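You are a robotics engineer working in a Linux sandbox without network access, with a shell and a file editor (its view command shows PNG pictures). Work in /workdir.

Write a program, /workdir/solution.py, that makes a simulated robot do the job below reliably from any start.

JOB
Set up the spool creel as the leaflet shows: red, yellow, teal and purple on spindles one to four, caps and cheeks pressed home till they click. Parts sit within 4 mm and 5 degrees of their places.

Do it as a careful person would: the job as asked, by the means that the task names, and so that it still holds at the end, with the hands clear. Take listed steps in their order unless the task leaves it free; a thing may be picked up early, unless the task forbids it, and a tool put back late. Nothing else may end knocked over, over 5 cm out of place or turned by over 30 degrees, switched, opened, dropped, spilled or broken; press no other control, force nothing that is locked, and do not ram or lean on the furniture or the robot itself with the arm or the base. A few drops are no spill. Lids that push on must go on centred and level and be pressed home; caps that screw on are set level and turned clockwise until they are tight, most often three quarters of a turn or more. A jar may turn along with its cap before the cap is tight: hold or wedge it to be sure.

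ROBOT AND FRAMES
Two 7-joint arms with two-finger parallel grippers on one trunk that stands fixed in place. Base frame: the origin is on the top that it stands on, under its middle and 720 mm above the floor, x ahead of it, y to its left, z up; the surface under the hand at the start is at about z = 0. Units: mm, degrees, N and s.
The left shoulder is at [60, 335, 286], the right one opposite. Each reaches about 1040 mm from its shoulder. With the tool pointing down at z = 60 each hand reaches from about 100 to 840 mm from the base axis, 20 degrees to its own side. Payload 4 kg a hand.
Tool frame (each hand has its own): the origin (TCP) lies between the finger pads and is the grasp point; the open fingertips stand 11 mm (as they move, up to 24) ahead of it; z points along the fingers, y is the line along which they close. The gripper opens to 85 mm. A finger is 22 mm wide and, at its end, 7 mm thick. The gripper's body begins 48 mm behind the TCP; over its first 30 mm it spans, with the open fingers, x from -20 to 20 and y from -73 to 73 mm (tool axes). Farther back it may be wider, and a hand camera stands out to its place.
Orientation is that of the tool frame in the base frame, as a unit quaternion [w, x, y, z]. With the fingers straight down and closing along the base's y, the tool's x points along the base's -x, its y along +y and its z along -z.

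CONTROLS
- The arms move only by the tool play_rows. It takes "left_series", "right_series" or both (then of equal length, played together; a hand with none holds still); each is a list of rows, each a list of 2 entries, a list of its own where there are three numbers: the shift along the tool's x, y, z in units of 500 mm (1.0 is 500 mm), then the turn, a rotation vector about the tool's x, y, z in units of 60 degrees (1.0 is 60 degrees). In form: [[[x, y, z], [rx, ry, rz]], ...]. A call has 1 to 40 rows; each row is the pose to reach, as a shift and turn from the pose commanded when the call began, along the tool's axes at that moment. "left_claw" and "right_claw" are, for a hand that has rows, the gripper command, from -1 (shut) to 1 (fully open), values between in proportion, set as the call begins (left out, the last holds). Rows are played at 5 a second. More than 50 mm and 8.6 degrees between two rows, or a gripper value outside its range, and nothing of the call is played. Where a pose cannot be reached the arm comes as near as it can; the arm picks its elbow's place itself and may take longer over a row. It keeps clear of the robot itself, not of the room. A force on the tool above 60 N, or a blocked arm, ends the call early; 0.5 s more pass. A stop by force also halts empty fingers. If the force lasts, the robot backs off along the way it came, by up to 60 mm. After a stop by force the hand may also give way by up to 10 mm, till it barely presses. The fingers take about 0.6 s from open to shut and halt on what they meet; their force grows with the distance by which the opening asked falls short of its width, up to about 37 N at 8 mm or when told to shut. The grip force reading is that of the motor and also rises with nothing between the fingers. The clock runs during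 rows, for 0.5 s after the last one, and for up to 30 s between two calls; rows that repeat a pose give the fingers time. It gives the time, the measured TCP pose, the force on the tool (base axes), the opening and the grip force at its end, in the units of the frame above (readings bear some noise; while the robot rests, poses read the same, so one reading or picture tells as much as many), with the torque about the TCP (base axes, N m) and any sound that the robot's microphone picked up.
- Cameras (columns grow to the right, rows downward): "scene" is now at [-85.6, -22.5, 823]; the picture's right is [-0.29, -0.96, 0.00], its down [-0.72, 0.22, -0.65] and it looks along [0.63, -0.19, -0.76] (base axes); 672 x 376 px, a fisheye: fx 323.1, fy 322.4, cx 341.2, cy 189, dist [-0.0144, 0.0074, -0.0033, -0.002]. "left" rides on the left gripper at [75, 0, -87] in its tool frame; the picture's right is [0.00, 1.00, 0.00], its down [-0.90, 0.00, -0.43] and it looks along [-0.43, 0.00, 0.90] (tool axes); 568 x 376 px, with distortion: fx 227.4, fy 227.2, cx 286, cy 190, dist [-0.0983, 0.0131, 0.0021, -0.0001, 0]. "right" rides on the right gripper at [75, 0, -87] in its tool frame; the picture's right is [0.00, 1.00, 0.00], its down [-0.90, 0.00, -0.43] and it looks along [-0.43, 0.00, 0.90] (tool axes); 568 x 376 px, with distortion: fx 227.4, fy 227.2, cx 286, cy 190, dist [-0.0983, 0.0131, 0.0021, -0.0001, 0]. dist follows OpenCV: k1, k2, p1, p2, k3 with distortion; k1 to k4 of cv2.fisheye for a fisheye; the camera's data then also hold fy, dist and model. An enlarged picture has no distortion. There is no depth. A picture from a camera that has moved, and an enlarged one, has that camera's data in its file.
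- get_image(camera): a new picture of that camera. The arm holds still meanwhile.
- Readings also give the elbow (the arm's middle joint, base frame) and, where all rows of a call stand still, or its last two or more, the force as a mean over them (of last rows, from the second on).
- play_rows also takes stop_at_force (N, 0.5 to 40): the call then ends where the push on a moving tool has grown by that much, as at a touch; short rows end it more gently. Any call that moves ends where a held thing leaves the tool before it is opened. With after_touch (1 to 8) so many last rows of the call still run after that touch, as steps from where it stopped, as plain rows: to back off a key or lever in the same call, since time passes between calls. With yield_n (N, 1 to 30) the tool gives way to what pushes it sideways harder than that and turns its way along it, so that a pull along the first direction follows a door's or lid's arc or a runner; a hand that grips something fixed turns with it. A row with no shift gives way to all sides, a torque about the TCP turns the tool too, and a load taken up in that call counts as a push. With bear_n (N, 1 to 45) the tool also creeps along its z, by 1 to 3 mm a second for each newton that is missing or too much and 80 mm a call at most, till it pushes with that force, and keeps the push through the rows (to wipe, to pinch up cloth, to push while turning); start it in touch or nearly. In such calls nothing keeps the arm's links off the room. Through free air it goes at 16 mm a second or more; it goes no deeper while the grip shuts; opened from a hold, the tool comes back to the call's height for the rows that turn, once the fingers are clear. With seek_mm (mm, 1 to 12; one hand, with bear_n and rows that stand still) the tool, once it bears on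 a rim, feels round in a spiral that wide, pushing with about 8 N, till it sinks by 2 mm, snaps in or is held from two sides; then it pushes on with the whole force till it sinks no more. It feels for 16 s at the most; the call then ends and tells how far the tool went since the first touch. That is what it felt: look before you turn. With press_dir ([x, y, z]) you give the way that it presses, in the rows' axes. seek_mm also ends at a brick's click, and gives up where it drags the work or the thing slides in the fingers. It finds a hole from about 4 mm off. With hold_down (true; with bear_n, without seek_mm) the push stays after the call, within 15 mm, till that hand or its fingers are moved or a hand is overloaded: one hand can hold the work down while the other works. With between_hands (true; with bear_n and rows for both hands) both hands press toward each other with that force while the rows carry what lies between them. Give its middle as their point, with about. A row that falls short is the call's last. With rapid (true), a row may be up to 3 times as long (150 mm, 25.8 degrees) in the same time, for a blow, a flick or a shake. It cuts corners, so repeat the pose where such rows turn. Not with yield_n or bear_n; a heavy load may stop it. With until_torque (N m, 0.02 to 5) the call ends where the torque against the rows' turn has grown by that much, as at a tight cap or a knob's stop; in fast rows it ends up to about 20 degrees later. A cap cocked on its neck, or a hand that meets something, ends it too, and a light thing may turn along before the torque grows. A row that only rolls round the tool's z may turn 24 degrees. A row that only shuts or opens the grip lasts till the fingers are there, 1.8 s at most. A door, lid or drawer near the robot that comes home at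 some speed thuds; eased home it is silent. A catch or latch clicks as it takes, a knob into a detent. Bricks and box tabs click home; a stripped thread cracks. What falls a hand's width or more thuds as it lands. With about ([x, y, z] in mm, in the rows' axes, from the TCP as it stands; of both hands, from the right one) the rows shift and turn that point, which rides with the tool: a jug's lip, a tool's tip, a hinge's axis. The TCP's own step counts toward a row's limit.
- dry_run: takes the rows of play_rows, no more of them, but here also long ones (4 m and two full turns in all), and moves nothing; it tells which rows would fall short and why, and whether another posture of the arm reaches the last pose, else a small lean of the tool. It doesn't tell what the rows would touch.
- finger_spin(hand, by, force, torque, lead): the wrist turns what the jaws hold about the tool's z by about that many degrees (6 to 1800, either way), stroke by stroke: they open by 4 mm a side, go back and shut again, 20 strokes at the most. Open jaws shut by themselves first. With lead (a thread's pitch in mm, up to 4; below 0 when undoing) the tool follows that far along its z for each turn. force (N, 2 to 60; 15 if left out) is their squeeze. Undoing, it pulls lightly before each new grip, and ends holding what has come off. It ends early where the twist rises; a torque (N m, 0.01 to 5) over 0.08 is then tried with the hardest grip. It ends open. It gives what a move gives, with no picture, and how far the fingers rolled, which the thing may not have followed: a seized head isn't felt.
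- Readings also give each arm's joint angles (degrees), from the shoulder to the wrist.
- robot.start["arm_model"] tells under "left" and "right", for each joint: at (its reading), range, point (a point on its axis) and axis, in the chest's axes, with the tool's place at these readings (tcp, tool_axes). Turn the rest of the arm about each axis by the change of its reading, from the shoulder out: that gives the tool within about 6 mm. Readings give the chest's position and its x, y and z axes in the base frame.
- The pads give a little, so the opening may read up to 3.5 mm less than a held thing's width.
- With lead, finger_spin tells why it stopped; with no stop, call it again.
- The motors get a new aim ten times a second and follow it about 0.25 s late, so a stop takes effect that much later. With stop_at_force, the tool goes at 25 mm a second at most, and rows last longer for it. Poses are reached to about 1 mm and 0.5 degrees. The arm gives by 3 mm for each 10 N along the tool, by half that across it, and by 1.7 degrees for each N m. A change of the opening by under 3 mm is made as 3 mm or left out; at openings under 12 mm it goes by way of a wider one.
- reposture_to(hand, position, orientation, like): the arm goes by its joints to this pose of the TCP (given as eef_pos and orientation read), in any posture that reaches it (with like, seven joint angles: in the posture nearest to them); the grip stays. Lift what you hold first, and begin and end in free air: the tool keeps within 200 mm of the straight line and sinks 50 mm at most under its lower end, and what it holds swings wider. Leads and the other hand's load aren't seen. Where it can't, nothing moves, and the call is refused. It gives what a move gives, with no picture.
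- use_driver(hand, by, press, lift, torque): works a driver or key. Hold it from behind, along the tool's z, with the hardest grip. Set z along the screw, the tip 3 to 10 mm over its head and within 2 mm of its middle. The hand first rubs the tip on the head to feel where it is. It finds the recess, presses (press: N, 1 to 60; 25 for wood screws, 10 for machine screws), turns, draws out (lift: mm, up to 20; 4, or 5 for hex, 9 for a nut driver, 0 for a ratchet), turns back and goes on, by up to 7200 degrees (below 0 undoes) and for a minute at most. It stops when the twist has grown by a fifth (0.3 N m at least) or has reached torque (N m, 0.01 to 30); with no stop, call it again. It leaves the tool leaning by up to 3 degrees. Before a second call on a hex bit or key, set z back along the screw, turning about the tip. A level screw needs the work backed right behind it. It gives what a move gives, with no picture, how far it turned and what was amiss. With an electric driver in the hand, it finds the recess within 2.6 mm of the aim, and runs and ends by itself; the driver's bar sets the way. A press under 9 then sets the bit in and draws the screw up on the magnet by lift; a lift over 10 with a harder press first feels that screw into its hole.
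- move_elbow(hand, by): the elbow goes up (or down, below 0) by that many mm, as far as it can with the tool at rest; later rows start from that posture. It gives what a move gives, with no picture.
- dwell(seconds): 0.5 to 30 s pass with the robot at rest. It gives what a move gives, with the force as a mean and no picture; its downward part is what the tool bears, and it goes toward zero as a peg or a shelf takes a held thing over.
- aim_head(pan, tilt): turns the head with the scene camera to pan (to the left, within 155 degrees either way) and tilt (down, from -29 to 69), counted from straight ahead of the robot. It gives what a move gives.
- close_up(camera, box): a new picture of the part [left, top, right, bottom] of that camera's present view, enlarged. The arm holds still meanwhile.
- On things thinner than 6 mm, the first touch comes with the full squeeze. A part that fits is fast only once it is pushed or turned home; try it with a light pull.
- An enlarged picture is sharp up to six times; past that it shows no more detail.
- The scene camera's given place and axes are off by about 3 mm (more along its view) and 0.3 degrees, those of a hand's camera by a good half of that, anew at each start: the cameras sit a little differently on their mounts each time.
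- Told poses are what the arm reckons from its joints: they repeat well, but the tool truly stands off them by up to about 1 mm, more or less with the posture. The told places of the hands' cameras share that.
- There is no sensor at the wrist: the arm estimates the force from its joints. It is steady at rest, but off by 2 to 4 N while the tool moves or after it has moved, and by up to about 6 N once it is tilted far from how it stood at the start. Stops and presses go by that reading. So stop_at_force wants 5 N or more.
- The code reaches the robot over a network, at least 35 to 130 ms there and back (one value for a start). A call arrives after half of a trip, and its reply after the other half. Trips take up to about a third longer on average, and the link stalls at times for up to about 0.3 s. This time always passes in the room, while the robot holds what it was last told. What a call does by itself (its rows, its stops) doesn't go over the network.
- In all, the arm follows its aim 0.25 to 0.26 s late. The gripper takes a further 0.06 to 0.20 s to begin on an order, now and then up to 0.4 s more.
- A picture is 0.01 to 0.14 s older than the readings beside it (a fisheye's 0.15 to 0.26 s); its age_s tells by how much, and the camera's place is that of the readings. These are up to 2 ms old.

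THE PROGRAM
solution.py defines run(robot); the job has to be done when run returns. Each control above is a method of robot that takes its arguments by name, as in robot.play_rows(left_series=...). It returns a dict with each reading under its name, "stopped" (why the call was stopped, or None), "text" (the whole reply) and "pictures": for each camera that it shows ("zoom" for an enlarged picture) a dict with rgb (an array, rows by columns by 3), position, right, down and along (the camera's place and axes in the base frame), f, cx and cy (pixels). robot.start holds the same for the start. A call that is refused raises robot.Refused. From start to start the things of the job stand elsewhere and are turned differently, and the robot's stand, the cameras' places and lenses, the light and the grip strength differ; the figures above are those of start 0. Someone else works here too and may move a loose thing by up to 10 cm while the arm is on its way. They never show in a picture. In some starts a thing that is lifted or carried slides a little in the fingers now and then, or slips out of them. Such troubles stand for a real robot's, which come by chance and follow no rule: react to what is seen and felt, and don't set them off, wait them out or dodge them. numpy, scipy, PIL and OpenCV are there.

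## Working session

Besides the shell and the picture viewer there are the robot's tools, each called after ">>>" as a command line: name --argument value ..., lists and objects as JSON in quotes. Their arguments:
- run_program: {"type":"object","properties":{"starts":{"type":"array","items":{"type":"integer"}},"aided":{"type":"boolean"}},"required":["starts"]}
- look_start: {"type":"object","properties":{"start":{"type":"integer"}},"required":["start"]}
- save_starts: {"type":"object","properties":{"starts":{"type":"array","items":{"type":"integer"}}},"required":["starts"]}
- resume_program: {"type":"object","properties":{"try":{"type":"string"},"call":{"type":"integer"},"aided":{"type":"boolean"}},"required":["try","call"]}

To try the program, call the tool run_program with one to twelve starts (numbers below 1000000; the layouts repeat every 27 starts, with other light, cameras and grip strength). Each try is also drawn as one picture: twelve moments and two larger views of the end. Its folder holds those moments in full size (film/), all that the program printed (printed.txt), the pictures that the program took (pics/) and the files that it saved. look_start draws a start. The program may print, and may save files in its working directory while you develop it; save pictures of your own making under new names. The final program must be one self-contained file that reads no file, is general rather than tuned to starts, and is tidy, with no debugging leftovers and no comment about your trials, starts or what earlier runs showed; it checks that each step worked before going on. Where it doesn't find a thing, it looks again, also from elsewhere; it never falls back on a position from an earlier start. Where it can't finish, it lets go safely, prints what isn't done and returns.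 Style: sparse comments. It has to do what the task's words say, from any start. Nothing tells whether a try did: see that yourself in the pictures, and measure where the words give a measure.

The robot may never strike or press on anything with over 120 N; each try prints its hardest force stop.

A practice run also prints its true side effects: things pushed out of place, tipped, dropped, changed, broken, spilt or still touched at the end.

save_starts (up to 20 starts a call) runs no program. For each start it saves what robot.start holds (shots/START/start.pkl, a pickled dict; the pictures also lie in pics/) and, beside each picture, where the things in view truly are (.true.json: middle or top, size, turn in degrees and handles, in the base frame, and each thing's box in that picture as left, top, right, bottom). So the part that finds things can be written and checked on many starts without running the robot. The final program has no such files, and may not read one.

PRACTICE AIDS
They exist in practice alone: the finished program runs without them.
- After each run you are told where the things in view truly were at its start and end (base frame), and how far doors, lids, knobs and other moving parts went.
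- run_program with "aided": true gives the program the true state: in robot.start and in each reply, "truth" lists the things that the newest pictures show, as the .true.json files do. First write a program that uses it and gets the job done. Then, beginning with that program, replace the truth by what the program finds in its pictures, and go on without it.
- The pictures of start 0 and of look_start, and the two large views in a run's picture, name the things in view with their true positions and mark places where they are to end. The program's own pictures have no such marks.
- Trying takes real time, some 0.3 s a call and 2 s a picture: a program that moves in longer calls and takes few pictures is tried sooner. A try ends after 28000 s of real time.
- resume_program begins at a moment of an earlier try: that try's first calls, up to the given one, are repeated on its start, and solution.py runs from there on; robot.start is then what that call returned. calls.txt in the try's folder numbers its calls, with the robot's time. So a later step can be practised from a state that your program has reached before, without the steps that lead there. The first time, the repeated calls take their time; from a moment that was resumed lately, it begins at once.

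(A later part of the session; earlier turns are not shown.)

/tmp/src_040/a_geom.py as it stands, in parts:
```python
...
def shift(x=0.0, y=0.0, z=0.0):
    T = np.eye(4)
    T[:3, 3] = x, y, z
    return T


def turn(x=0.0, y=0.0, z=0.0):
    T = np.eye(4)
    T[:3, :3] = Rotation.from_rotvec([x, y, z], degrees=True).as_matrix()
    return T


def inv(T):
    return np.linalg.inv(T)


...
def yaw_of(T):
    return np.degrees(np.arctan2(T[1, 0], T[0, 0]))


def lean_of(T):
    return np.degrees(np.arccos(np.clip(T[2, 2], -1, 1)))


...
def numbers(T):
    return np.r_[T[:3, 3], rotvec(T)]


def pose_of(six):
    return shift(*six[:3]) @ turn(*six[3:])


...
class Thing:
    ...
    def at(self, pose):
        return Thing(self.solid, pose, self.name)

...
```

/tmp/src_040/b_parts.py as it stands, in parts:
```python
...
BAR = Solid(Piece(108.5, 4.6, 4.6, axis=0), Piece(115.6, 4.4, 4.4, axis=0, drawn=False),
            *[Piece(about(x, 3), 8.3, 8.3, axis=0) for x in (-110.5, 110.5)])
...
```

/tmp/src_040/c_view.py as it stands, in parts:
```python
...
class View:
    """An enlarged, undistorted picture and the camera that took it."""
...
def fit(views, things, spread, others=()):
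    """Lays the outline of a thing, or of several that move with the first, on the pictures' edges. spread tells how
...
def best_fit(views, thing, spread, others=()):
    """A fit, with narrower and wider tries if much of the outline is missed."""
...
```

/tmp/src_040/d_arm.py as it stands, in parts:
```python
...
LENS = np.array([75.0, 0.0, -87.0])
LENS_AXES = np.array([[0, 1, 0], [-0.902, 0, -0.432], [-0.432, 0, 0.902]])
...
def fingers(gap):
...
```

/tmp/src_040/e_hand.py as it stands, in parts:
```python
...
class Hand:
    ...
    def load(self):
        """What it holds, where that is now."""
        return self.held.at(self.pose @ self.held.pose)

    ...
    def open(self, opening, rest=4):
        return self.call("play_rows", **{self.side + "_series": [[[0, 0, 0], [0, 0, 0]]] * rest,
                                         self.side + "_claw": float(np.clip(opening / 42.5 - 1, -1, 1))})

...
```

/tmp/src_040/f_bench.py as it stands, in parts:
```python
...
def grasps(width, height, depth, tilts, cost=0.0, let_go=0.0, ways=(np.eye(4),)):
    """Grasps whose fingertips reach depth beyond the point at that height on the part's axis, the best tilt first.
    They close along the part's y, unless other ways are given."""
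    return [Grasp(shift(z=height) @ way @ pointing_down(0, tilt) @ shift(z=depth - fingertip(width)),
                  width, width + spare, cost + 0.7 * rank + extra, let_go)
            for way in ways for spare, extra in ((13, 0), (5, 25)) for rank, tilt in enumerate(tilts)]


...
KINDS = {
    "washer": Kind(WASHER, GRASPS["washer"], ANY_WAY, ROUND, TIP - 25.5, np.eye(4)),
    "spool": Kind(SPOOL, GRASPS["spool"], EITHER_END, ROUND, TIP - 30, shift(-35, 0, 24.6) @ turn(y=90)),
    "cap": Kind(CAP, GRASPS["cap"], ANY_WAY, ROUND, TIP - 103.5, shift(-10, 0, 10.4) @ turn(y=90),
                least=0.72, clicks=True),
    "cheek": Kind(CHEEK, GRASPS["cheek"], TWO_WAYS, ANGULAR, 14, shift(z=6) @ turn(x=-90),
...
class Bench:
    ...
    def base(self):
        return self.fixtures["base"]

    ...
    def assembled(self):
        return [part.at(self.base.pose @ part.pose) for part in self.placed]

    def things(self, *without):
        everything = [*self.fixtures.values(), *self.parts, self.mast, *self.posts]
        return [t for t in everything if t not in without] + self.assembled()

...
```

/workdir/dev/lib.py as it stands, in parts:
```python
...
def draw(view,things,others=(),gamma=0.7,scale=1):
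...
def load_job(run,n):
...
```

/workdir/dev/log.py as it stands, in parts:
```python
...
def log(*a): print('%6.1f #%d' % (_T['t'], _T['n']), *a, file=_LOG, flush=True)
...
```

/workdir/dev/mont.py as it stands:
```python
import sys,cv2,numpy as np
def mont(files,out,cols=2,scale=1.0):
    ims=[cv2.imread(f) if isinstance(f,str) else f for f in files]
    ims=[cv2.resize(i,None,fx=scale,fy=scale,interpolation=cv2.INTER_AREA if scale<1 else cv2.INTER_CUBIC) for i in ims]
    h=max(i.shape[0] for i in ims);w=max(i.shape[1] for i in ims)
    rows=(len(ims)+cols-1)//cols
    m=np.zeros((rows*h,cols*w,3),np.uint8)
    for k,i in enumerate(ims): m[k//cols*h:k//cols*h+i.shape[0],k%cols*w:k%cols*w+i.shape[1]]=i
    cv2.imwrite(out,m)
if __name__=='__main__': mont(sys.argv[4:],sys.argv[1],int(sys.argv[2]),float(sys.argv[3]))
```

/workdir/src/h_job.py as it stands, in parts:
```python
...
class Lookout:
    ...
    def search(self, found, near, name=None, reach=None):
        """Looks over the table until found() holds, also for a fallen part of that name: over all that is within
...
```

```bash
cd /workdir; grep -n "calibrate \|STEP" runs/041_start24/log.txt | cut -c1-150; awk '/STEP bar/{f=1} f' runs/041_start24/log.txt | cut -c1-220 | head -70
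```

```text
1:   0.0 #0 STEP washer 
11:  32.5 #12   fit 2 calibrate base share 0.87 moved [-0.01  0.03  0.08  0.13 -0.14 -0.05] at [199.23 159.94   3.04] 8.5 err [-0.19 -1.42  2.84]
14:  36.5 #14   fit 4 calibrate base share 0.90 moved [ 0.03  0.05  0.19  0.11  0.03 -0.01] at [200.81 162.29   3.51] 8.5 err [1.99 0.89 3.31]
17:  43.5 #16   fit 6 calibrate base share 0.84 moved [-0.03  0.03  0.2   0.02  0.    0.  ] at [197.16 163.22   3.46] 8.6 err [-1.76  2.21  3.26]
23:  60.7 #21   fit 8 calibrate base share 0.84 moved [-0.   -0.01  0.18 -0.02 -0.04 -0.  ] at [196.62 160.61   3.57] 8.5 err [-2.59 -0.31  3.37]
24:  60.7 #21 calibrate 2.2s [-2.19  0.03  3.18 -0.19  0.17  0.4 ]
31:  72.0 #26   fit 10 calibrate base share 0.87 moved [ 0.02 -0.    0.09 -0.01 -0.04  0.  ] at [197.59 160.63   0.77] 8.8 err [-1.54 -0.37  0.57]
34:  78.0 #28   fit 12 calibrate base share 0.87 moved [ 0.   -0.03  0.   -0.03 -0.01 -0.  ] at [197.71 162.01   0.71] 8.8 err [-1.36  1.19  0.51]
37:  84.0 #30   fit 14 calibrate base share 0.91 moved [ 0.    0.02  0.07  0.05  0.01 -0.  ] at [199.77 162.09   1.17] 8.8 err [0.83 0.9  0.97]
40:  88.1 #32   fit 16 calibrate base share 0.92 moved [ 0.01  0.03 -0.02  0.07 -0.03 -0.01] at [200.15 160.7    0.37] 8.7 err [ 1.02 -0.53  0.17]
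41:  88.1 #32 calibrate 2.4s [-1.29  0.96  0.67 -0.03  0.14  0.13]
80: 154.1 #60 STEP washer 
120: 225.1 #90 STEP washer 
155: 271.9 #115 STEP washer 
187: 311.1 #137 STEP red spool 
224: 349.6 #157 STEP yellow spool 
261: 386.0 #177 STEP teal spool 
303: 432.3 #201 STEP purple spool 
343: 482.2 #224 STEP cap 
400: 558.7 #267 STEP cap 
454: 607.3 #300 STEP cap 
571: 698.5 #345 STEP cap 
625: 760.0 #382 STEP cheek 
687: 840.6 #420 STEP cheek 
744: 911.4 #456 STEP reed 
784: 964.0 #480 STEP bar 
822:1022.2 #504 STEP bar 
 964.0 #480 STEP bar 
 964.0 #480 TAKE bar 
 964.0 #480 pick 0.7s (np.float64(32.4), 'left', [65.0, 49.0, 0.0, 59.0, -12.0, 76.0, 109.0], 'spin', 0, 'tilt', 12, 'w', 9.5)
 964.0 #480 FETCH bar left   
 969.8 #481    repo r swing 0 {} [515.9 -59.6 585.1] q [ 22  -1   0  76 -17  57  10] F [-0.3  1.1 -0.9] gap 12.9 0.0  
 974.5 #482    repo r swing 0 {} [ 319.5 -328.4 1005.6] q [  1 -25   0  50   2  55  89] F [ 0.7  0.6 -2.6] gap 12.9 0.1  
 977.1 #483    repo l swing 0 {} [553.6 -20.1 616.5] q [ 31  12  -2  54  -5  66 100] F [-2.   1.2  0.3] gap 19.1 0.1  
 980.3 #484    repo l swing 0 {} [ 255.4 -237.8  164.3] q [ 64  49  -2  59 -10  76 108] F [ 0.3 -0.6  1.7] gap 19.1 0.1  
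 981.6 #485    play l fetch 1 {'left_claw': -0.47} [ 255.4 -237.9  164.3] q [ 64  49  -2  59 -10  76 108] F [ 0.3 -0.7  1.6] gap 22.4 0.0  
 981.6 #486   fit 236 fetch* bar share 0.81 moved [-0.47  0.22 -0.64 -0.    0.02 -0.46] at [ 251.8  -237.59   20.36] 8.4 err [-0.2   0.41 -0.64]
 981.6 #486   fit 237 fetch* bar share 0.82 moved [-0.3   0.23 -0.04 -0.    0.   -0.41] at [ 251.96 -237.56   20.96] 8.4 err [-0.04  0.44 -0.04]
 987.0 #487    play l approach 8 {'stop_at_force': 10} [ 255.3 -236.9   66.6] q [ 64  55  -2  66 -11  63 112] F [0.1 0.9 1.6] gap 22.4 0.1  
 987.0 #488   fit 238 fetch* bar share 0.84 moved [-0.21  0.03 -0.43  0.    0.   -0.11] at [ 251.76 -237.56   20.53] 8.3 err [-0.24  0.44 -0.47]
 987.0 #488   fit 239 fetch* bar share 0.83 moved [-0.07  0.04 -0.02  0.    0.   -0.09] at [ 251.89 -237.53   20.94] 8.3 err [-0.11  0.47 -0.06]
 989.8 #489    play l approach 5 {'stop_at_force': 10} [ 255.6 -236.7   38.6] q [ 64  57  -3  66 -11  60 112] F [-1.3  0.   3.2] gap 22.4 0.1  
 991.2 #490    play l fetch 2 {'left_claw': -1.0} [ 255.6 -236.7   38.7] q [ 64  57  -3  66 -11  60 112] F [-1.9  0.   3. ] gap 9.6 33.3  
 992.6 #491    play l fetch 2 {'stop_at_force': 20} [ 255.2 -237.1   53.1] q [ 64  56  -3  66 -10  62 112] F [-0.9 -0.6 -0.8] gap 9.6 32.7  
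 994.5 #492    play l fetch 7 {} [ 255.7 -237.6  163.3] q [ 64  49  -2  59 -10  76 109] F [-1.4  0.   0.6] gap 9.6 32.6  
 994.5 #492 AIM left 
 998.6 #493    repo l travel 0 {} [186.8 161.6 165. ] q [ 37   6  -2 133 -11  50 140] F [ 1.6 -0.8 -1. ] gap 9.6 32.4  
 998.6 #494   fit 240 check_load bar share 0.88 moved [-0.23  0.25 -0.01 -0.   -0.11 -0.31] at [182.66 161.19 146.82] 8.0 err [-0.34  0.19 -0.18]
 998.6 #494   fit 241 check_load bar share 0.86 moved [-1.57  0.31  0.27  0.   -0.02 -0.32] at [181.32 161.06 144.1 ] 8.0 err [-1.68  0.06 -2.9 ]
 998.6 #494   fit 242 check_load bar share 0.87 moved [-3.27  0.2   0.3  -0.   -0.17 -0.48] at [179.66 160.7  141.13] 7.9 err [-3.34 -0.3  -5.87]
 998.6 #495   fit 243 fitted base share 0.83 moved [ 0.41 -0.42  0.13 -0.    0.01 -0.59] at [198.71 160.96   0.13] 8.0 err [-0.28 -0.04 -0.07]
 998.6 #495 INSERT left  
1003.6 #496    play l approach 6 {'stop_at_force': 10} [205.1 142.6 111.8] q [ 37  17  -4 134 -13  38 141] F [-0.2  0.1  0.2] gap 9.6 32.5  
1004.8 #497    play l settle 3 {} [205.3 142.4 109.4] q [ 37  17  -4 134 -13  37 142] F [0.1 0.4 0.1] gap 9.6 32.8  
1008.5 #498    play l insert 12 {'stop_at_force': 8} [205.6 142.9  87.1] q [ 36  21  -5 136 -14  32 143] F [1.6 0.  2.7] gap 9.6 32.5  
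1008.5 #498 insert 0.0s height 3.3
1009.7 #499    play l let_go 3 {'left_claw': -0.71} [205.3 143.9  86.7] q [ 35  21  -6 136 -15  32 144] F [0.4 3.2 4. ] gap 11.6 0.0  
1011.3 #500    play l rise 5 {} [205.  142.1 163.3] q [ 38   9  -2 129 -12  50 140] F [-1.6 -1.5  1.2] gap 12.5 0.0  
1011.3 #500 EXAMINE left bar
1011.3 #501   fit 244 examine* bar share 0.90 moved [-0.31  0.31  0.06 -0.    0.43  0.43] at [201.01 142.41  65.56] 8.5 err [-0.99  0.41 -0.44]
1016.9 #502    repo l swing 0 {} [219.5 178.9 184.1] q [ 18   7  -1 130 -20  57  49] F [-0.5 -0.5  2.9] gap 12.5 0.1  
1022.2 #503    repo l swing 0 {} [237.1 201.9 213.4] q [ -1   5   0 131 -28  64 -41] F [-0.7  0.   0. ] gap 12.5 0.1  
1022.2 #504   fit 245 examine* bar share 0.89 moved [-0.49  0.3   0.57  0.   -0.84  0.39] at [200.84 142.38  66.07] 8.4 err [-1.16  0.38  0.07]
1022.2 #504 examine 0.6s off 0.9 bar
1022.2 #504 attempt 2.9s ok
1022.2 #504 STEP bar 
1022.2 #504 TAKE bar 
1022.2 #504 pick 0.2s (np.float64(12.5), 'left', [72.0, 55.0, 0.0, 45.0, 0.0, 80.0, -81.0], 'spin', 180, 'tilt', 0, 'w', 9.5)
1022.2 #504 FETCH bar left   
1025.7 #505    repo l swing 0 {} [375.9  16.8 207.9] q [ 35  30  -1  88 -14  72 -61] F [-0.4  1.3  0.8] gap 12.5 0.1  
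1028.5 #506    repo l swing 0 {} [ 259.3 -292.4  164. ] q [ 73  55   1  45  -1  80 -81] F [-0.5 -0.8  0.1] gap 12.5 0.1  
1029.5 #507    play l fetch 1 {'left_claw': -0.47} [ 259.3 -292.3  163.9] q [ 73  55   1  45  -1  80 -81] F [-0.5 -0.8  0. ] gap 22.1 0.1  
1029.5 #508   fit 246 fetch* bar share 0.88 moved [-0.7   1.39 -0.66  0.   -0.02 -0.53] at [ 259.86 -290.82   20.34] 8.3 err [-1.14  1.18 -0.66]
1034.9 #509    play l approach 8 {'stop_at_force': 10} [ 259.8 -291.5   64.5] q [ 73  60   1  53  -1  67 -80] F [ 1.4 -0.7  2.4] gap 22.1 0.0  
1034.9 #510   fit 247 fetch* bar share 0.90 moved [-0.06 -0.19 -0.27  0.    0.04 -0.07] at [ 259.83 -291.02   20.07] 8.2 err [-1.17  0.98 -0.93]
1037.4 #511    play l approach 5 {'stop_at_force': 10} [ 259.9 -291.1   38. ] q [ 72  61   1  55  -1  63 -80] F [-1.  -0.1  2.6] gap 22.1 0.2  
1038.6 #512    play l fetch 2 {'left_claw': -1.0} [ 259.9 -291.2   38.2] q [ 72  61   1  55  -1  63 -80] F [-1.  -0.3  2.7] gap 9.6 32.4  
1040.0 #513    play l fetch 2 {'stop_at_force': 20} [ 259.9 -290.9   53.2] q [ 73  61   1  54  -1  66 -80] F [ 0.9 -0.7 -0.7] gap 9.6 32.7  
1042.0 #514    play l fetch 7 {} [ 259.5 -290.9  163.9] q [ 73  54   2  46  -1  80 -80] F [-0.3  1.2 -2. ] gap 9.6 32.7  
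1042.0 #514 AIM left 
1045.3 #515    repo l travel 0 {} [224.9  72.1 162.3] q [ 65  30   0 103   8  74 -77] F [-0.1  1.1  0.2] gap 9.6 32.9  
1045.3 #516   fit 248 check_load bar share 0.80 moved [-0.26 -1.68 -0.26  0.   -0.03 -0.56] at [223.72  81.98 146.75] -172.4 err [-1.28  1.98 -0.25]
1045.3 #516   fit 249 check_load bar share 0.69 moved [-1.03 -2.39 -0.05  0.   -0.03 -0.21] at [224.41  82.61 144.28] -172.1 err [-0.59  2.61 -2.72]
1045.3 #516   fit 250 check_load bar share 0.69 moved [-2.52 -0.57  0.23  0.    0.13  0.65] at [226.13  81.1  140.67] -171.4 err [ 1.13  1.1  -6.33]
1045.3 #516   fit 251 check_load bar share 0.65 moved [-3.39 -1.9   0.26 -0.    0.06  0.72] at [226.83  82.37 138.33] -171.3 err [ 1.83  2.37 -8.67]
1045.3 #517   fit 252 fitted base share 0.75 moved [-0.    2.25 -0.34  0.06  0.01  0.21] at [198.39 163.18  -0.34] 8.3 err [-0.59  2.13 -0.54]
1045.3 #518 INSERT left  
1051.1 #519    play l approach 6 {'stop_at_force': 10} [208.5  93.2 108.1] q [ 66  33   0 111   8  63 -79] F [ 1.1 -0.1 -0.5] gap 9.6 32.5  
1052.3 #520    play l settle 3 {} [208.3  92.3 106.8] q [ 66  34   0 111   8  63 -80] F [1.4 1.2 0.1] gap 9.6 32.6  
1055.2 #521    play l insert 12 {'stop_at_force': 8} [208.7  92.7  84. ] q [ 66  36   0 112   8  59 -80] F [ 1.4 -1.   0.3] gap 9.6 32.6  
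1055.2 #521 insert 0.0s height 3.3
1056.4 #522    play l let_go 3 {'left_claw': -0.71} [208.7  92.7  84. ] q [ 66  36   0 112   8  59 -80] F [ 1.  -0.2  1.2] gap 11.9 0.1  
1058.2 #523    play l rise 6 {} [208.3  93.2 164.8] q [ 66  27   0 108   8  72 -78] F [ 0.1 -0.2  1.3] gap 11.9 0.1  
1058.2 #523 EXAMINE left bar
1058.2 #524   fit 253 examine* bar share 0.86 moved [ 0.2  -0.92 -0.31 -0.    0.53 -0.05] at [207.48 101.94  65.19] 8.2 err [-0.52  0.94 -0.81]
1062.0 #525    repo l travel 0 {} [202.6  90.2 228.3] q [  62    2    2  121    0   58 -134] F [ 0.1  0.  -0.9] gap 11.9 0.1  
1062.0 #526   fit 254 examine* bar share 0.79 moved [-0.17 -1.64  1.44 -0.   -0.27  0.01] at [207.21 101.17  66.94] 8.3 err [-0.79  0.17  0.94]
```

```bash
cd /workdir; cat dev/lib.py; ls runs/041_start24/state; sed -n 80,125p dev/log.py | cut -c1-220
```

```text
import glob,pickle,os,sys,json,time
import numpy as np
np.set_printoptions(precision=2,suppress=True,linewidth=170)
for _f in sorted(glob.glob('/workdir/src/?_*.py')): exec(compile(open(_f).read(),_f,'exec'))
from mont import mont
def P(n,d): return pickle.load(open(f'/workdir/runs/{d}/{n}.pkl','rb'))
def draw(view,things,others=(),gamma=0.7,scale=1):
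    im=(255*(view.rgb[...,::-1]/255.)**gamma).astype('u1').copy()
    im=cv2.resize(im,None,fx=scale,fy=scale,interpolation=cv2.INTER_CUBIC)
    for t in things:
        Pp,tn,out=t.solid.outline(apply(inv(t.pose),view.eye))
        seen=view.sees(apply(t.pose,Pp+.35*out),[*things,*others])
        for u in view.project(apply(t.pose,Pp[seen])):
            u=(u+.5)*scale-.5
            cv2.circle(im,(int(round(u[0]*16)),int(round(u[1]*16))),14,(255,255,0),-1,cv2.LINE_AA,4)
    return im
def show(T): return np.r_[T[:3,3],rotvec(T)]
def V(n,d):
    v=View.__new__(View); v.__dict__.update(P(n,d))
    if d=='008_start0': v.centre=v.centre-.5
    if hasattr(v,'tool'): v.screens=[Thing(fingers(round(v.gap)),v.tool)]
    return v
def bundle(make,dims,free,groups,T0,prior=(1.5,1.5,1.5,.2,.2,.2),others=(),iters=6,first=(2,2,2,.3,.3,.7)):
    """fit dims and one pose per group of views"""
    dims=dict(dims); T0s=T0 if isinstance(T0,list) else [T0]*len(groups)
    poses=[fit(g,Thing(make(**dims),T),first,others)[0].pose for g,T in zip(groups,T0s)]
    n=len(free); prior=np.array(prior)
    for it in range(iters):
        S=make(**dims); A=np.eye(n+6*len(groups))*1e-1; b=np.zeros(len(A)); res=[]
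        for gi,g in enumerate(groups):
            sl=slice(n+6*gi,n+6*gi+6); A[sl,sl]+=np.diag(prior**-2.); b[sl]-=show(inv(T0s[gi])@poses[gi])/prior**2
            for v in g:
                t=Trace(v,Thing(S,poses[gi]),others,np.array([1,1,1,0,0,0.]))
                if len(t.pixels)<4: continue
                off,w=t.nearest_edges(np.zeros(6),[1,.8,.6,.4,.3,.3,.3,.3][it]); w=w/(0.5**2+(0.15*t.scale)**2)
                Pp=t.P; own=np.argmin([np.abs(p.distance(Pp))+np.abs(np.sort(np.abs(np.abs(Pp-p.middle)-p.half),1)[:,1] if p.axis is None else 0)+(0 if p.drawn else 9) for p in S.pieces],0)
                J=np.zeros((len(Pp),len(A))); J[:,sl]=t.slope
                for k,name in enumerate(free):
                    S2=make(**{**dims,name:dims[name]+.1})
                    m=np.array([p.middle for p in S.pieces])[own];h=np.array([p.half for p in S.pieces])[own]
                    m2=np.array([p.middle for p in S2.pieces])[own];h2=np.array([p.half for p in S2.pieces])[own]
                    J[:,k]=((v.project(apply(poses[gi],m2+(Pp-m)/h*h2))-t.pixels)*t.normals).sum(1)*10
                A+=J.T@(J*w[:,None]); b+=J.T@(off*w); res.append(np.sqrt(np.sum(w*(off/t.scale)**2)/w.sum()))
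        x=np.linalg.solve(A,b)
        for k,name in enumerate(free): dims[name]+=x[k]
        poses=[T@shift(*x[n+6*i:n+6*i+3])@turn(*x[n+6*i+3:n+6*i+6]) for i,T in enumerate(poses)]
    sd=np.sqrt(np.diag(np.linalg.inv(A)))
    print({k:'%.2f+-%.2f'%(dims[k],sd[i]) for i,k in enumerate(free)},'rms',np.array(res))
    for T in poses: print('  ',show(T))
    return make(**dims),poses
def truth(s):
    out=[]
    for f in sorted(glob.glob(f'/workdir/shots/{s}/pics/*.true.json')):
        for t in json.load(open(f))['things']:
            if not any(o['name']==t['name'] and o['centre']==t['centre'] for o in out): out.append(t)
    return out
SURV=(0,1,3,7,11,12,13,14,16,17,18,19)
def unspec(s):
    sol,pose,name=s
    if isinstance(sol,str): sol=globals()[sol]
    else: sol=Solid(*[Piece(*zip(m-h,m+h),axis=a,cut=c,drawn=d) for m,h,a,c,d in sol])
    return Thing(sol,pose,name)
def F(run,k):
    d=pickle.load(open(f'/workdir/runs/{run}/fits/{k:03d}.pkl','rb')); vs=[]
    for x in d['views']:
        v=View.__new__(View); v.__dict__.update(x); v.rgb=cv2.imdecode(x['rgb'],1); v.screens=[unspec(s) for s in x['screens']]; vs.append(v)
    return vs,unspec(d['thing']),d['spread'],[unspec(s) for s in d['others']]
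def load_job(run,n):
    d=pickle.load(open(f'/workdir/runs/{run}/state/{n}.pkl','rb'))
    class R: pass
    r=R(); r.start={**d['start'],'pictures':{}}
    for s in ('left','right'):
        arm=Arm(r.start,s); T=arm.forward(PARKED[None])[0][0]
        r.start.update({s+'_eef_pos':T[:3,3],s+'_orientation':np.roll(Rotation.from_matrix(T[:3,:3]).as_quat(),1),s+'_joint angles':PARKED,s+'_finger_gap':30})
    job=Job(r); b=job.bench
    b.fixtures={k:unspec(t) for k,t in d['fixtures'].items()}; b.spots,b.unseen=d['spots'],d['unseen']
    for k in ('room','loose','racked','fallen','placed'): setattr(b,k,[unspec(t) for t in d.get(k,())])
    return job
0.pkl
115.pkl
137.pkl
157.pkl
177.pkl
201.pkl
224.pkl
267.pkl
300.pkl
345.pkl
382.pkl
420.pkl
456.pkl
480.pkl
504.pkl
60.pkl
90.pkl
             **{k: [_spec(t) for t in getattr(b, k)] for k in ('room', 'loose', 'racked', 'fallen', 'placed')})
    os.makedirs('state', exist_ok=True); pickle.dump(d, open('state/%d.pkl' % _T['n'], 'wb'))
def _unspec(s):
    sol, pose, name = s
    return Thing(globals()[sol] if isinstance(sol, str) else Solid(*[Piece(*zip(m - h, m + h), axis=a, cut=c, drawn=d) for m, h, a, c, d in sol]), pose, name)
def _load(job):
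    d, b = _STATE, job.bench
    b.fixtures = {k: _unspec(t) for k, t in d['fixtures'].items()}; b.spots, b.unseen = d['spots'], d['unseen']
    for k in ('room', 'loose', 'racked', 'fallen', 'placed'): setattr(b, k, [_unspec(t) for t in d.get(k, ())])
    b.studied = d['studied'] if isinstance(d.get('studied'), set) else {'board'}
    b.scores = {**dict(zip(b.loose, d['scores'])), **{k: 9 for k in b.fixtures}}
    for h, (c, ok) in zip(job.hands, d['hands']): h.correction, h.calibrated = c, ok
    _T['n'] = d['n']
_step = Job.step
def _step2(self, *a):
    _dump(self); return _step(self, *a)
Job.step = _step2
_STATE = None
_run = run
def run(robot):
    spy = Spy(robot)
    if _STATE:
        spy.start = {**robot.start, **_STATE['start'], 'pictures': {k: {**p, 'rgb': np.zeros(p['rgb'], 'u1')} for k, p in _STATE['pictures'].items()}}
        _init = Job.__init__
        def _init2(job, r): _init(job, r); _load(job)
        Job.__init__ = _init2
    try: _run(spy)
    except Exception:
        log(traceback.format_exc()); print(traceback.format_exc()[-300:])
    print('sim %.0f s, %d calls, cpu %.0f' % (_T['t'], _T['n'], time.process_time()))
```

```bash
cd /workdir; cat > /tmp/a.py <<'E'
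from lib import *
run='040_start24'
job=load_job('041_start24',480); b=job.bench
corr=pose_of([-2.19,0.03,3.18,-0.19,0.17,0.4])
print('base',numbers(b.base.pose))
def view(k,T=None):
    j=json.load(open(f'/workdir/runs/{run}/pics/{k}_zoom.json')); j['rgb']=cv2.imread(f'/workdir/runs/{run}/pics/{k}_zoom.png')[...,::-1]
    return j
def tool_of(j):
    # full-frame close-up: same axes as the camera
    A=np.array([j['right'],j['down'],j['along']]).T@LENS_AXES
    T=np.eye(4); T[:3,:3]=Rotation.from_matrix(A).as_matrix(); T[:3,3]=np.array(j['position'])-T[:3,:3]@LENS
    return T
for k in (577,578,586,587,615,616,617,625,626,655,656,666,667,668,700,701,866,867):
    j=view(k); print(k,np.array(j['position']),np.array(j['along']),j['f'],j['cx'],j['cy'], numbers(tool_of(j))[:3], round(180-lean_of(tool_of(j)),1), round(yaw_of(tool_of(j)),1))
E
dev/py /tmp/a.py
```

```text
base [198.24 161.32   0.     0.     0.     8.64]
577 [129.  154.3 265. ] [ 0.24  0.03 -0.97] 184.8 285.8 192.5 [184.33 162.07 164.64] 11.7 -171.2
578 [129.1 154.3 264.6] [ 0.24  0.03 -0.97] 184.8 285.8 192.5 [184.41 162.07 164.23] 11.7 -171.2
586 [124.2 158.2 266. ] [ 0.24  0.03 -0.97] 184.8 285.8 192.5 [179.31 165.88 165.51] 11.8 -171.4
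587 [124.4 158.1 266.1] [ 0.24  0.03 -0.97] 184.8 285.8 192.5 [179.49 165.79 165.6 ] 11.8 -171.4
615 [137.8 149.6 263.7] [ 0.24  0.03 -0.97] 184.8 285.8 192.5 [192.93 157.75 163.26] 11.7 -171.1
616 [137.9 149.6 263.6] [ 0.24  0.03 -0.97] 184.8 285.8 192.5 [193.01 157.78 163.15] 11.8 -171.1
617 [137.8 149.6 263.5] [ 0.24  0.03 -0.97] 184.8 285.8 192.5 [192.9  157.8  163.05] 11.8 -171.1
625 [122.5 158.9 268.2] [ 0.23  0.03 -0.97] 184.8 285.8 192.5 [177.01 166.75 167.4 ] 12.1 -171.3
626 [122.4 159.  268.1] [ 0.23  0.03 -0.97] 184.8 285.8 192.5 [176.92 166.86 167.31] 12.1 -171.3
655 [132.7 156.3 264.8] [ 0.23  0.03 -0.97] 184.8 285.8 192.5 [187.51 164.49 164.19] 11.9 -171.1
656 [132.8 156.3 264.7] [ 0.23  0.03 -0.97] 184.8 285.8 192.5 [187.6  164.5  164.08] 11.9 -171.1
666 [138.4 150.3 264.2] [ 0.23  0.03 -0.97] 184.8 285.8 192.5 [193.   158.17 163.45] 12.1 -171.3
667 [138.4 150.3 264.1] [ 0.23  0.03 -0.97] 184.8 285.8 192.5 [192.97 158.2  163.34] 12.1 -171.3
668 [138.4 150.3 264.1] [ 0.23  0.03 -0.97] 184.8 285.8 192.5 [192.96 158.22 163.33] 12.1 -171.2
700 [121.9 158.6 268.2] [ 0.23  0.03 -0.97] 184.8 285.8 192.5 [176.28 166.61 167.34] 12.2 -171.3
701 [121.8 158.5 268.2] [ 0.23  0.03 -0.97] 184.8 285.8 192.5 [176.19 166.53 167.35] 12.2 -171.3
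866 [134.5 156.1 264.8] [ 0.22  0.03 -0.97] 184.8 285.8 192.5 [188.31 164.32 163.65] 12.5 -171.1
867 [134.5 156.  264.8] [ 0.22  0.03 -0.97] 184.8 285.8 192.5 [188.28 164.21 163.63] 12.5 -171.1
```

```bash
cd /workdir; cat >> /tmp/a.py <<'E'
print()
base0=shift(199,161,0)@turn(z=8.7)
ims=[]
for kl,kb in ((577,578),(586,587),(615,616),(625,626),(655,656),(666,667),(700,701),(746,747),(756,757),(792,793),(819,820),(832,833),(866,867)):
    j=view(kl); T=tool_of(j); v=View(j,T@corr@inv(T),[Thing(fingers(10),T)])
    held=inv(KINDS['bar'].grasps[0].pose); load=Thing(BAR,T@held,'bar')
    p,s=fit([v],load,(2.5,0.4,1,0,0.5,0.4)); load=load.at(p)
    j=view(kb); T2=tool_of(j); v2=View(j,T2@corr@inv(T2),[Thing(fingers(10),T2)])
    b.base.pose=base0
    mounted=[q for q in b.assembled() if q.name=='cheek']; others=[t for t in b.things(b.base) if t.name!='cheek']+[load]
    q,s2=fit([v2],[b.base,*mounted],(4,4,.7,.1,.1,1),others)
    print(kl,'bar',numbers(inv(T@held)@p),'%.2f'%s,'yaw %.2f'%yaw_of(p),'| base',numbers(inv(base0)@q),'%.2f'%s2)
    b.base.pose=q
    ims.append(draw(v2,[b.base,*[q for q in b.assembled() if q.name=='cheek'],load],others[:-1],scale=2)[:560,300:850])
mont(ims[:6],'/tmp/m.png',3,1.0)
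E
dev/py /tmp/a.py | tail -14
```

```text
577 bar [-2.2  -0.53  0.04  0.    0.03 -0.6 ] 0.82 yaw 8.29 | base [-0.46 -0.11  0.23 -0.01  0.02 -0.64] 0.81
586 bar [-3.66 -0.41  0.26 -0.    0.07 -0.71] 0.80 yaw 7.95 | base [-0.53 -0.02  0.23 -0.01 -0.   -0.62] 0.84
615 bar [ 1.61 -0.66  0.11  0.   -0.02 -0.74] 0.64 yaw 8.21 | base [-0.31  0.02  0.22 -0.03  0.02 -0.65] 0.79
625 bar [ 1.67 -0.45  0.04  0.   -0.14 -0.63] 0.63 yaw 8.12 | base [-0.63  0.15  0.14 -0.   -0.   -0.54] 0.83
655 bar [ 2.19 -0.59  0.02  0.   -0.17 -0.7 ] 0.69 yaw 8.27 | base [-0.64  0.02  0.16 -0.04 -0.01 -0.62] 0.82
666 bar [ 1.97 -0.59  0.09 -0.   -0.14 -0.67] 0.67 yaw 8.14 | base [-0.55  0.55  0.3  -0.05 -0.01 -0.67] 0.75
700 bar [ 1.94 -0.58 -0.01  0.   -0.07 -0.72] 0.65 yaw 8.07 | base [-0.69 -0.06  0.15 -0.01  0.   -0.54] 0.87
746 bar [ 1.5  -0.55  0.06  0.   -0.09 -0.72] 0.62 yaw 8.30 | base [-0.78 -0.09  0.21 -0.    0.01 -0.57] 0.85
756 bar [ 1.65 -0.57  0.08 -0.   -0.06 -0.72] 0.64 yaw 7.85 | base [-0.27  0.12  0.23 -0.02  0.02 -0.59] 0.82
792 bar [ 1.37 -0.5   0.1  -0.   -0.13 -0.57] 0.65 yaw 8.22 | base [-0.33  0.11  0.13 -0.01 -0.   -0.58] 0.88
819 bar [ 1.33 -0.44  0.09  0.   -0.04 -0.7 ] 0.63 yaw 8.22 | base [-0.37  0.13  0.08 -0.02  0.02 -0.63] 0.85
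832 bar [ 1.27 -0.58  0.15 -0.    0.01 -0.67] 0.61 yaw 7.86 | base [-0.47  0.06  0.2  -0.03  0.01 -0.61] 0.78
866 bar [-2.6  -0.59  0.3  -0.   -0.02 -0.67] 0.86 yaw 8.21 | base [-0.49 -0.17  0.12 -0.01  0.01 -0.63] 0.82
```

View /tmp/m.png

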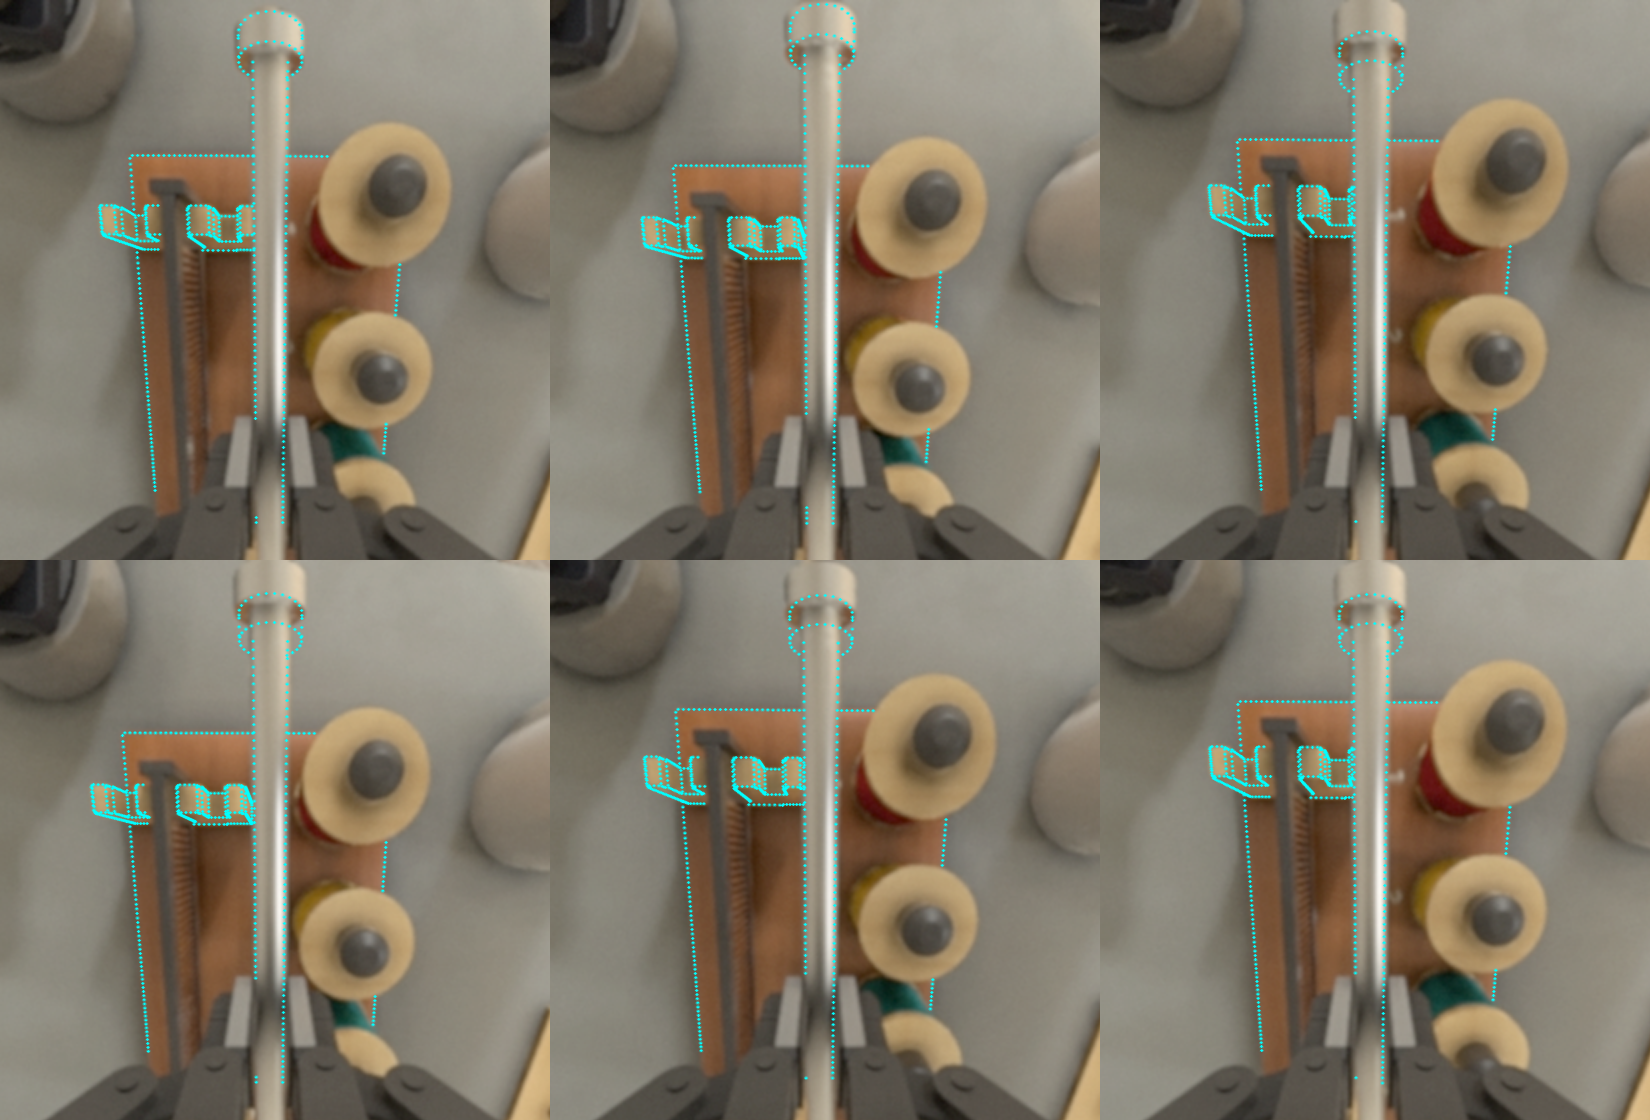

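```bash
cd /workdir; cat > /tmp/b.py <<'E'
import re,glob,numpy as np
np.set_printoptions(precision=2,suppress=True,linewidth=170)
for kind in ('bar','reed'):
    rows=[]
    for f in sorted(glob.glob('runs/0[234]*/log.txt')):
        L=open(f).read().splitlines(); cur=None; first=False; mv=None
        for l in L:
            if ' STEP ' in l: cur=l.split('STEP ')[1].strip()
            if cur!=kind: continue
            if 'FETCH' in l: first=True; n=0
            m=re.search(r'check_load\*? \w+ share ([\d.]+) moved \[([^\]]*)\]',l)
            if m and first: mv=np.array(m.group(2).split(),float); first=False; sh=float(m.group(1))
            if re.search(r' insert [\d.]+s',l) and mv is not None:
                rows.append((f.split('/')[1],mv,sh,'MISS' in l)); mv=None
    M=np.array([r[1] for r in rows]); print(kind,len(rows),'miss',sum(r[3] for r in rows),'mean',M.mean(0),'sd',M.std(0))
    print(' |x| pct',np.percentile(np.abs(M[:,0]),[50,80,90,95,99,100]))
    for r in rows:
        if r[3] or abs(r[1][0])>1.5: print('  ',*r)
E
python3 /tmp/b.py; sed -i 's/^for k in (577.*/for k in ():/' /tmp/a.py; ls runs/041_start24/pics | grep png | tail -14 | tr '\n' ' '
```

```text
bar 119 miss 4 mean [ 0.21 -0.09 -0.07  0.   -0.01 -0.04] sd [0.89 0.72 0.24 0.   0.21 0.28]
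 |x| pct [0.59 1.12 1.5  1.84 2.29 2.81]
   026_start31 [-1.54 -0.7  -0.21 -0.   -0.33 -0.17] 0.73 False
   029_start59 [ 1.63  0.83  0.    0.    0.05 -0.09] 0.88 False
   029_start59 [ 1.98 -0.18  0.16  0.    0.43  0.04] 0.99 False
   029_start60 [ 1.55  0.54 -0.21 -0.    0.05 -0.21] 0.97 False
   029_start61 [2.28 0.87 0.16 0.   0.33 0.11] 0.92 False
   030_start69 [ 1.83  0.38 -0.5   0.   -0.11 -0.23] 0.94 False
   030_start70 [ 1.51  0.24 -0.26 -0.   -0.34 -0.1 ] 0.85 False
   030_start71 [ 2.29 -1.43 -0.24 -0.   -0.35 -0.08] 0.91 False
   034_start32 [ 0.96 -1.09 -0.11  0.    0.06 -0.45] 0.74 True
   034_start61 [ 2.    0.51 -0.05 -0.    0.3   0.11] 0.95 False
   036_start70 [ 1.63  0.29 -0.36 -0.   -0.33  0.04] 0.9 False
   037_start31 [ 0.13  0.8  -0.22 -0.    0.08 -0.05] 0.89 True
   037_start32 [ 0.14 -1.29  0.21  0.    0.26 -0.74] 0.96 True
   037_start67 [ 2.81 -0.35 -0.18 -0.   -0.11 -0.14] 0.89 False
   037_start67 [ 1.98  0.27 -0.36  0.   -0.24  0.3 ] 0.73 True
reed 66 miss 1 mean [-0.02 -0.13 -0.61  0.04  0.17  0.01] sd [0.52 0.58 1.51 0.2  0.22 0.31]
 |x| pct [0.33 0.59 0.9  1.15 1.38 1.41]
   034_start36 [ 0.04 -0.06 -0.92  0.03  0.27 -0.27] 0.96 True
533_zoom.png 539_zoom.png 541_zoom.png 547_zoom.png 548_zoom.png 555_zoom.png 558_zoom.png 562_zoom.png 564_zoom.png 570_zoom.png 571_zoom.png 572_zoom.png 578_zoom.png 581_zoom.png 
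```

```bash
cd /workdir; cat > /tmp/c.py <<'E'
from lib import *
job=load_job('041_start24',480); b=job.bench
corr=pose_of([-2.19,0.03,3.18,-0.19,0.17,0.4])
def pic(run,k):
    j=json.load(open(f'/workdir/runs/{run}/pics/{k}_zoom.json')); j['rgb']=cv2.imread(f'/workdir/runs/{run}/pics/{k}_zoom.png')[...,::-1]
    return j
def tool_of(j):
    A=np.array([j['right'],j['down'],j['along']]).T@LENS_AXES
    T=np.eye(4); T[:3,:3]=Rotation.from_matrix(A).as_matrix(); T[:3,3]=np.array(j['position'])-T[:3,:3]@LENS
    return T
def view(run,k,gap):
    j=pic(run,k); T=tool_of(j); return View(j,T@corr@inv(T),[Thing(fingers(gap),T)]),T
if __name__=='__main__':
  ims=[]
  for run,k1,k2,kl in (('040_start24',569,571,577),('041_start24',539,541,547)):
    bar=[p for p in b.racked if p.name=='bar'][0]
    for k in (k1,k2):
        v,T=view(run,k,22); p,s=best_fit([v],bar,(3,1.5,.7,0,.2,1),b.things(bar)); print(run,k,'bar',numbers(p),'%.2f'%s,'tool',T[:3,3], 'f',v.f)
        bar2=bar.at(p); ims.append(draw(v,[bar2],scale=2)[:500,300:850])
    v,T=view(run,kl,10); held=inv(KINDS['bar'].grasps[0].pose); load=Thing(BAR,T@held,'bar')
    for sp in ((2.5,.4,1,0,.5,.4),(.3,.4,1,0,3,.4),(2.5,.4,1,0,3,.4)):
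        p,s=fit([v],load,sp); print('   load',sp,numbers(inv(load.pose)@p),'%.2f'%s)
    ims.append(draw(v,[load],scale=2)[:500,300:850])
  mont(ims,'/tmp/m.png',3,1.0)
E
dev/py /tmp/c.py
```

```text
040_start24 569 bar [ 251.82 -237.33   20.98   -0.      0.      8.36] 0.82 tool [ 254.22 -237.31  163.9 ] f 319.4
040_start24 571 bar [ 251.99 -237.51   20.98    0.     -0.05    8.27] 0.88 tool [ 254.85 -236.26   67.64] f 186.8
   load (2.5, 0.4, 1, 0, 0.5, 0.4) [-2.2  -0.53  0.04  0.    0.03 -0.6 ] 0.82
   load (0.3, 0.4, 1, 0, 3, 0.4) [-0.05 -0.49  0.11  0.    2.41 -0.47] 0.88
   load (2.5, 0.4, 1, 0, 3, 0.4) [-2.26 -0.53  0.06  0.   -0.11 -0.59] 0.79
041_start24 539 bar [ 251.99 -237.56   20.98   -0.      0.      8.43] 0.81 tool [ 254.77 -236.98  164.63] f 320.5
041_start24 541 bar [ 251.93 -237.49   20.99    0.     -0.05    8.24] 0.89 tool [ 254.13 -236.24   67.02] f 186.5
   load (2.5, 0.4, 1, 0, 0.5, 0.4) [ 0.96 -0.48 -0.2   0.   -0.11 -0.39] 0.93
   load (0.3, 0.4, 1, 0, 3, 0.4) [ 0.02 -0.48 -0.03 -0.   -1.13 -0.4 ] 0.91
   load (2.5, 0.4, 1, 0, 3, 0.4) [-0.06 -0.54  0.08 -0.   -1.27 -0.47] 0.90
```

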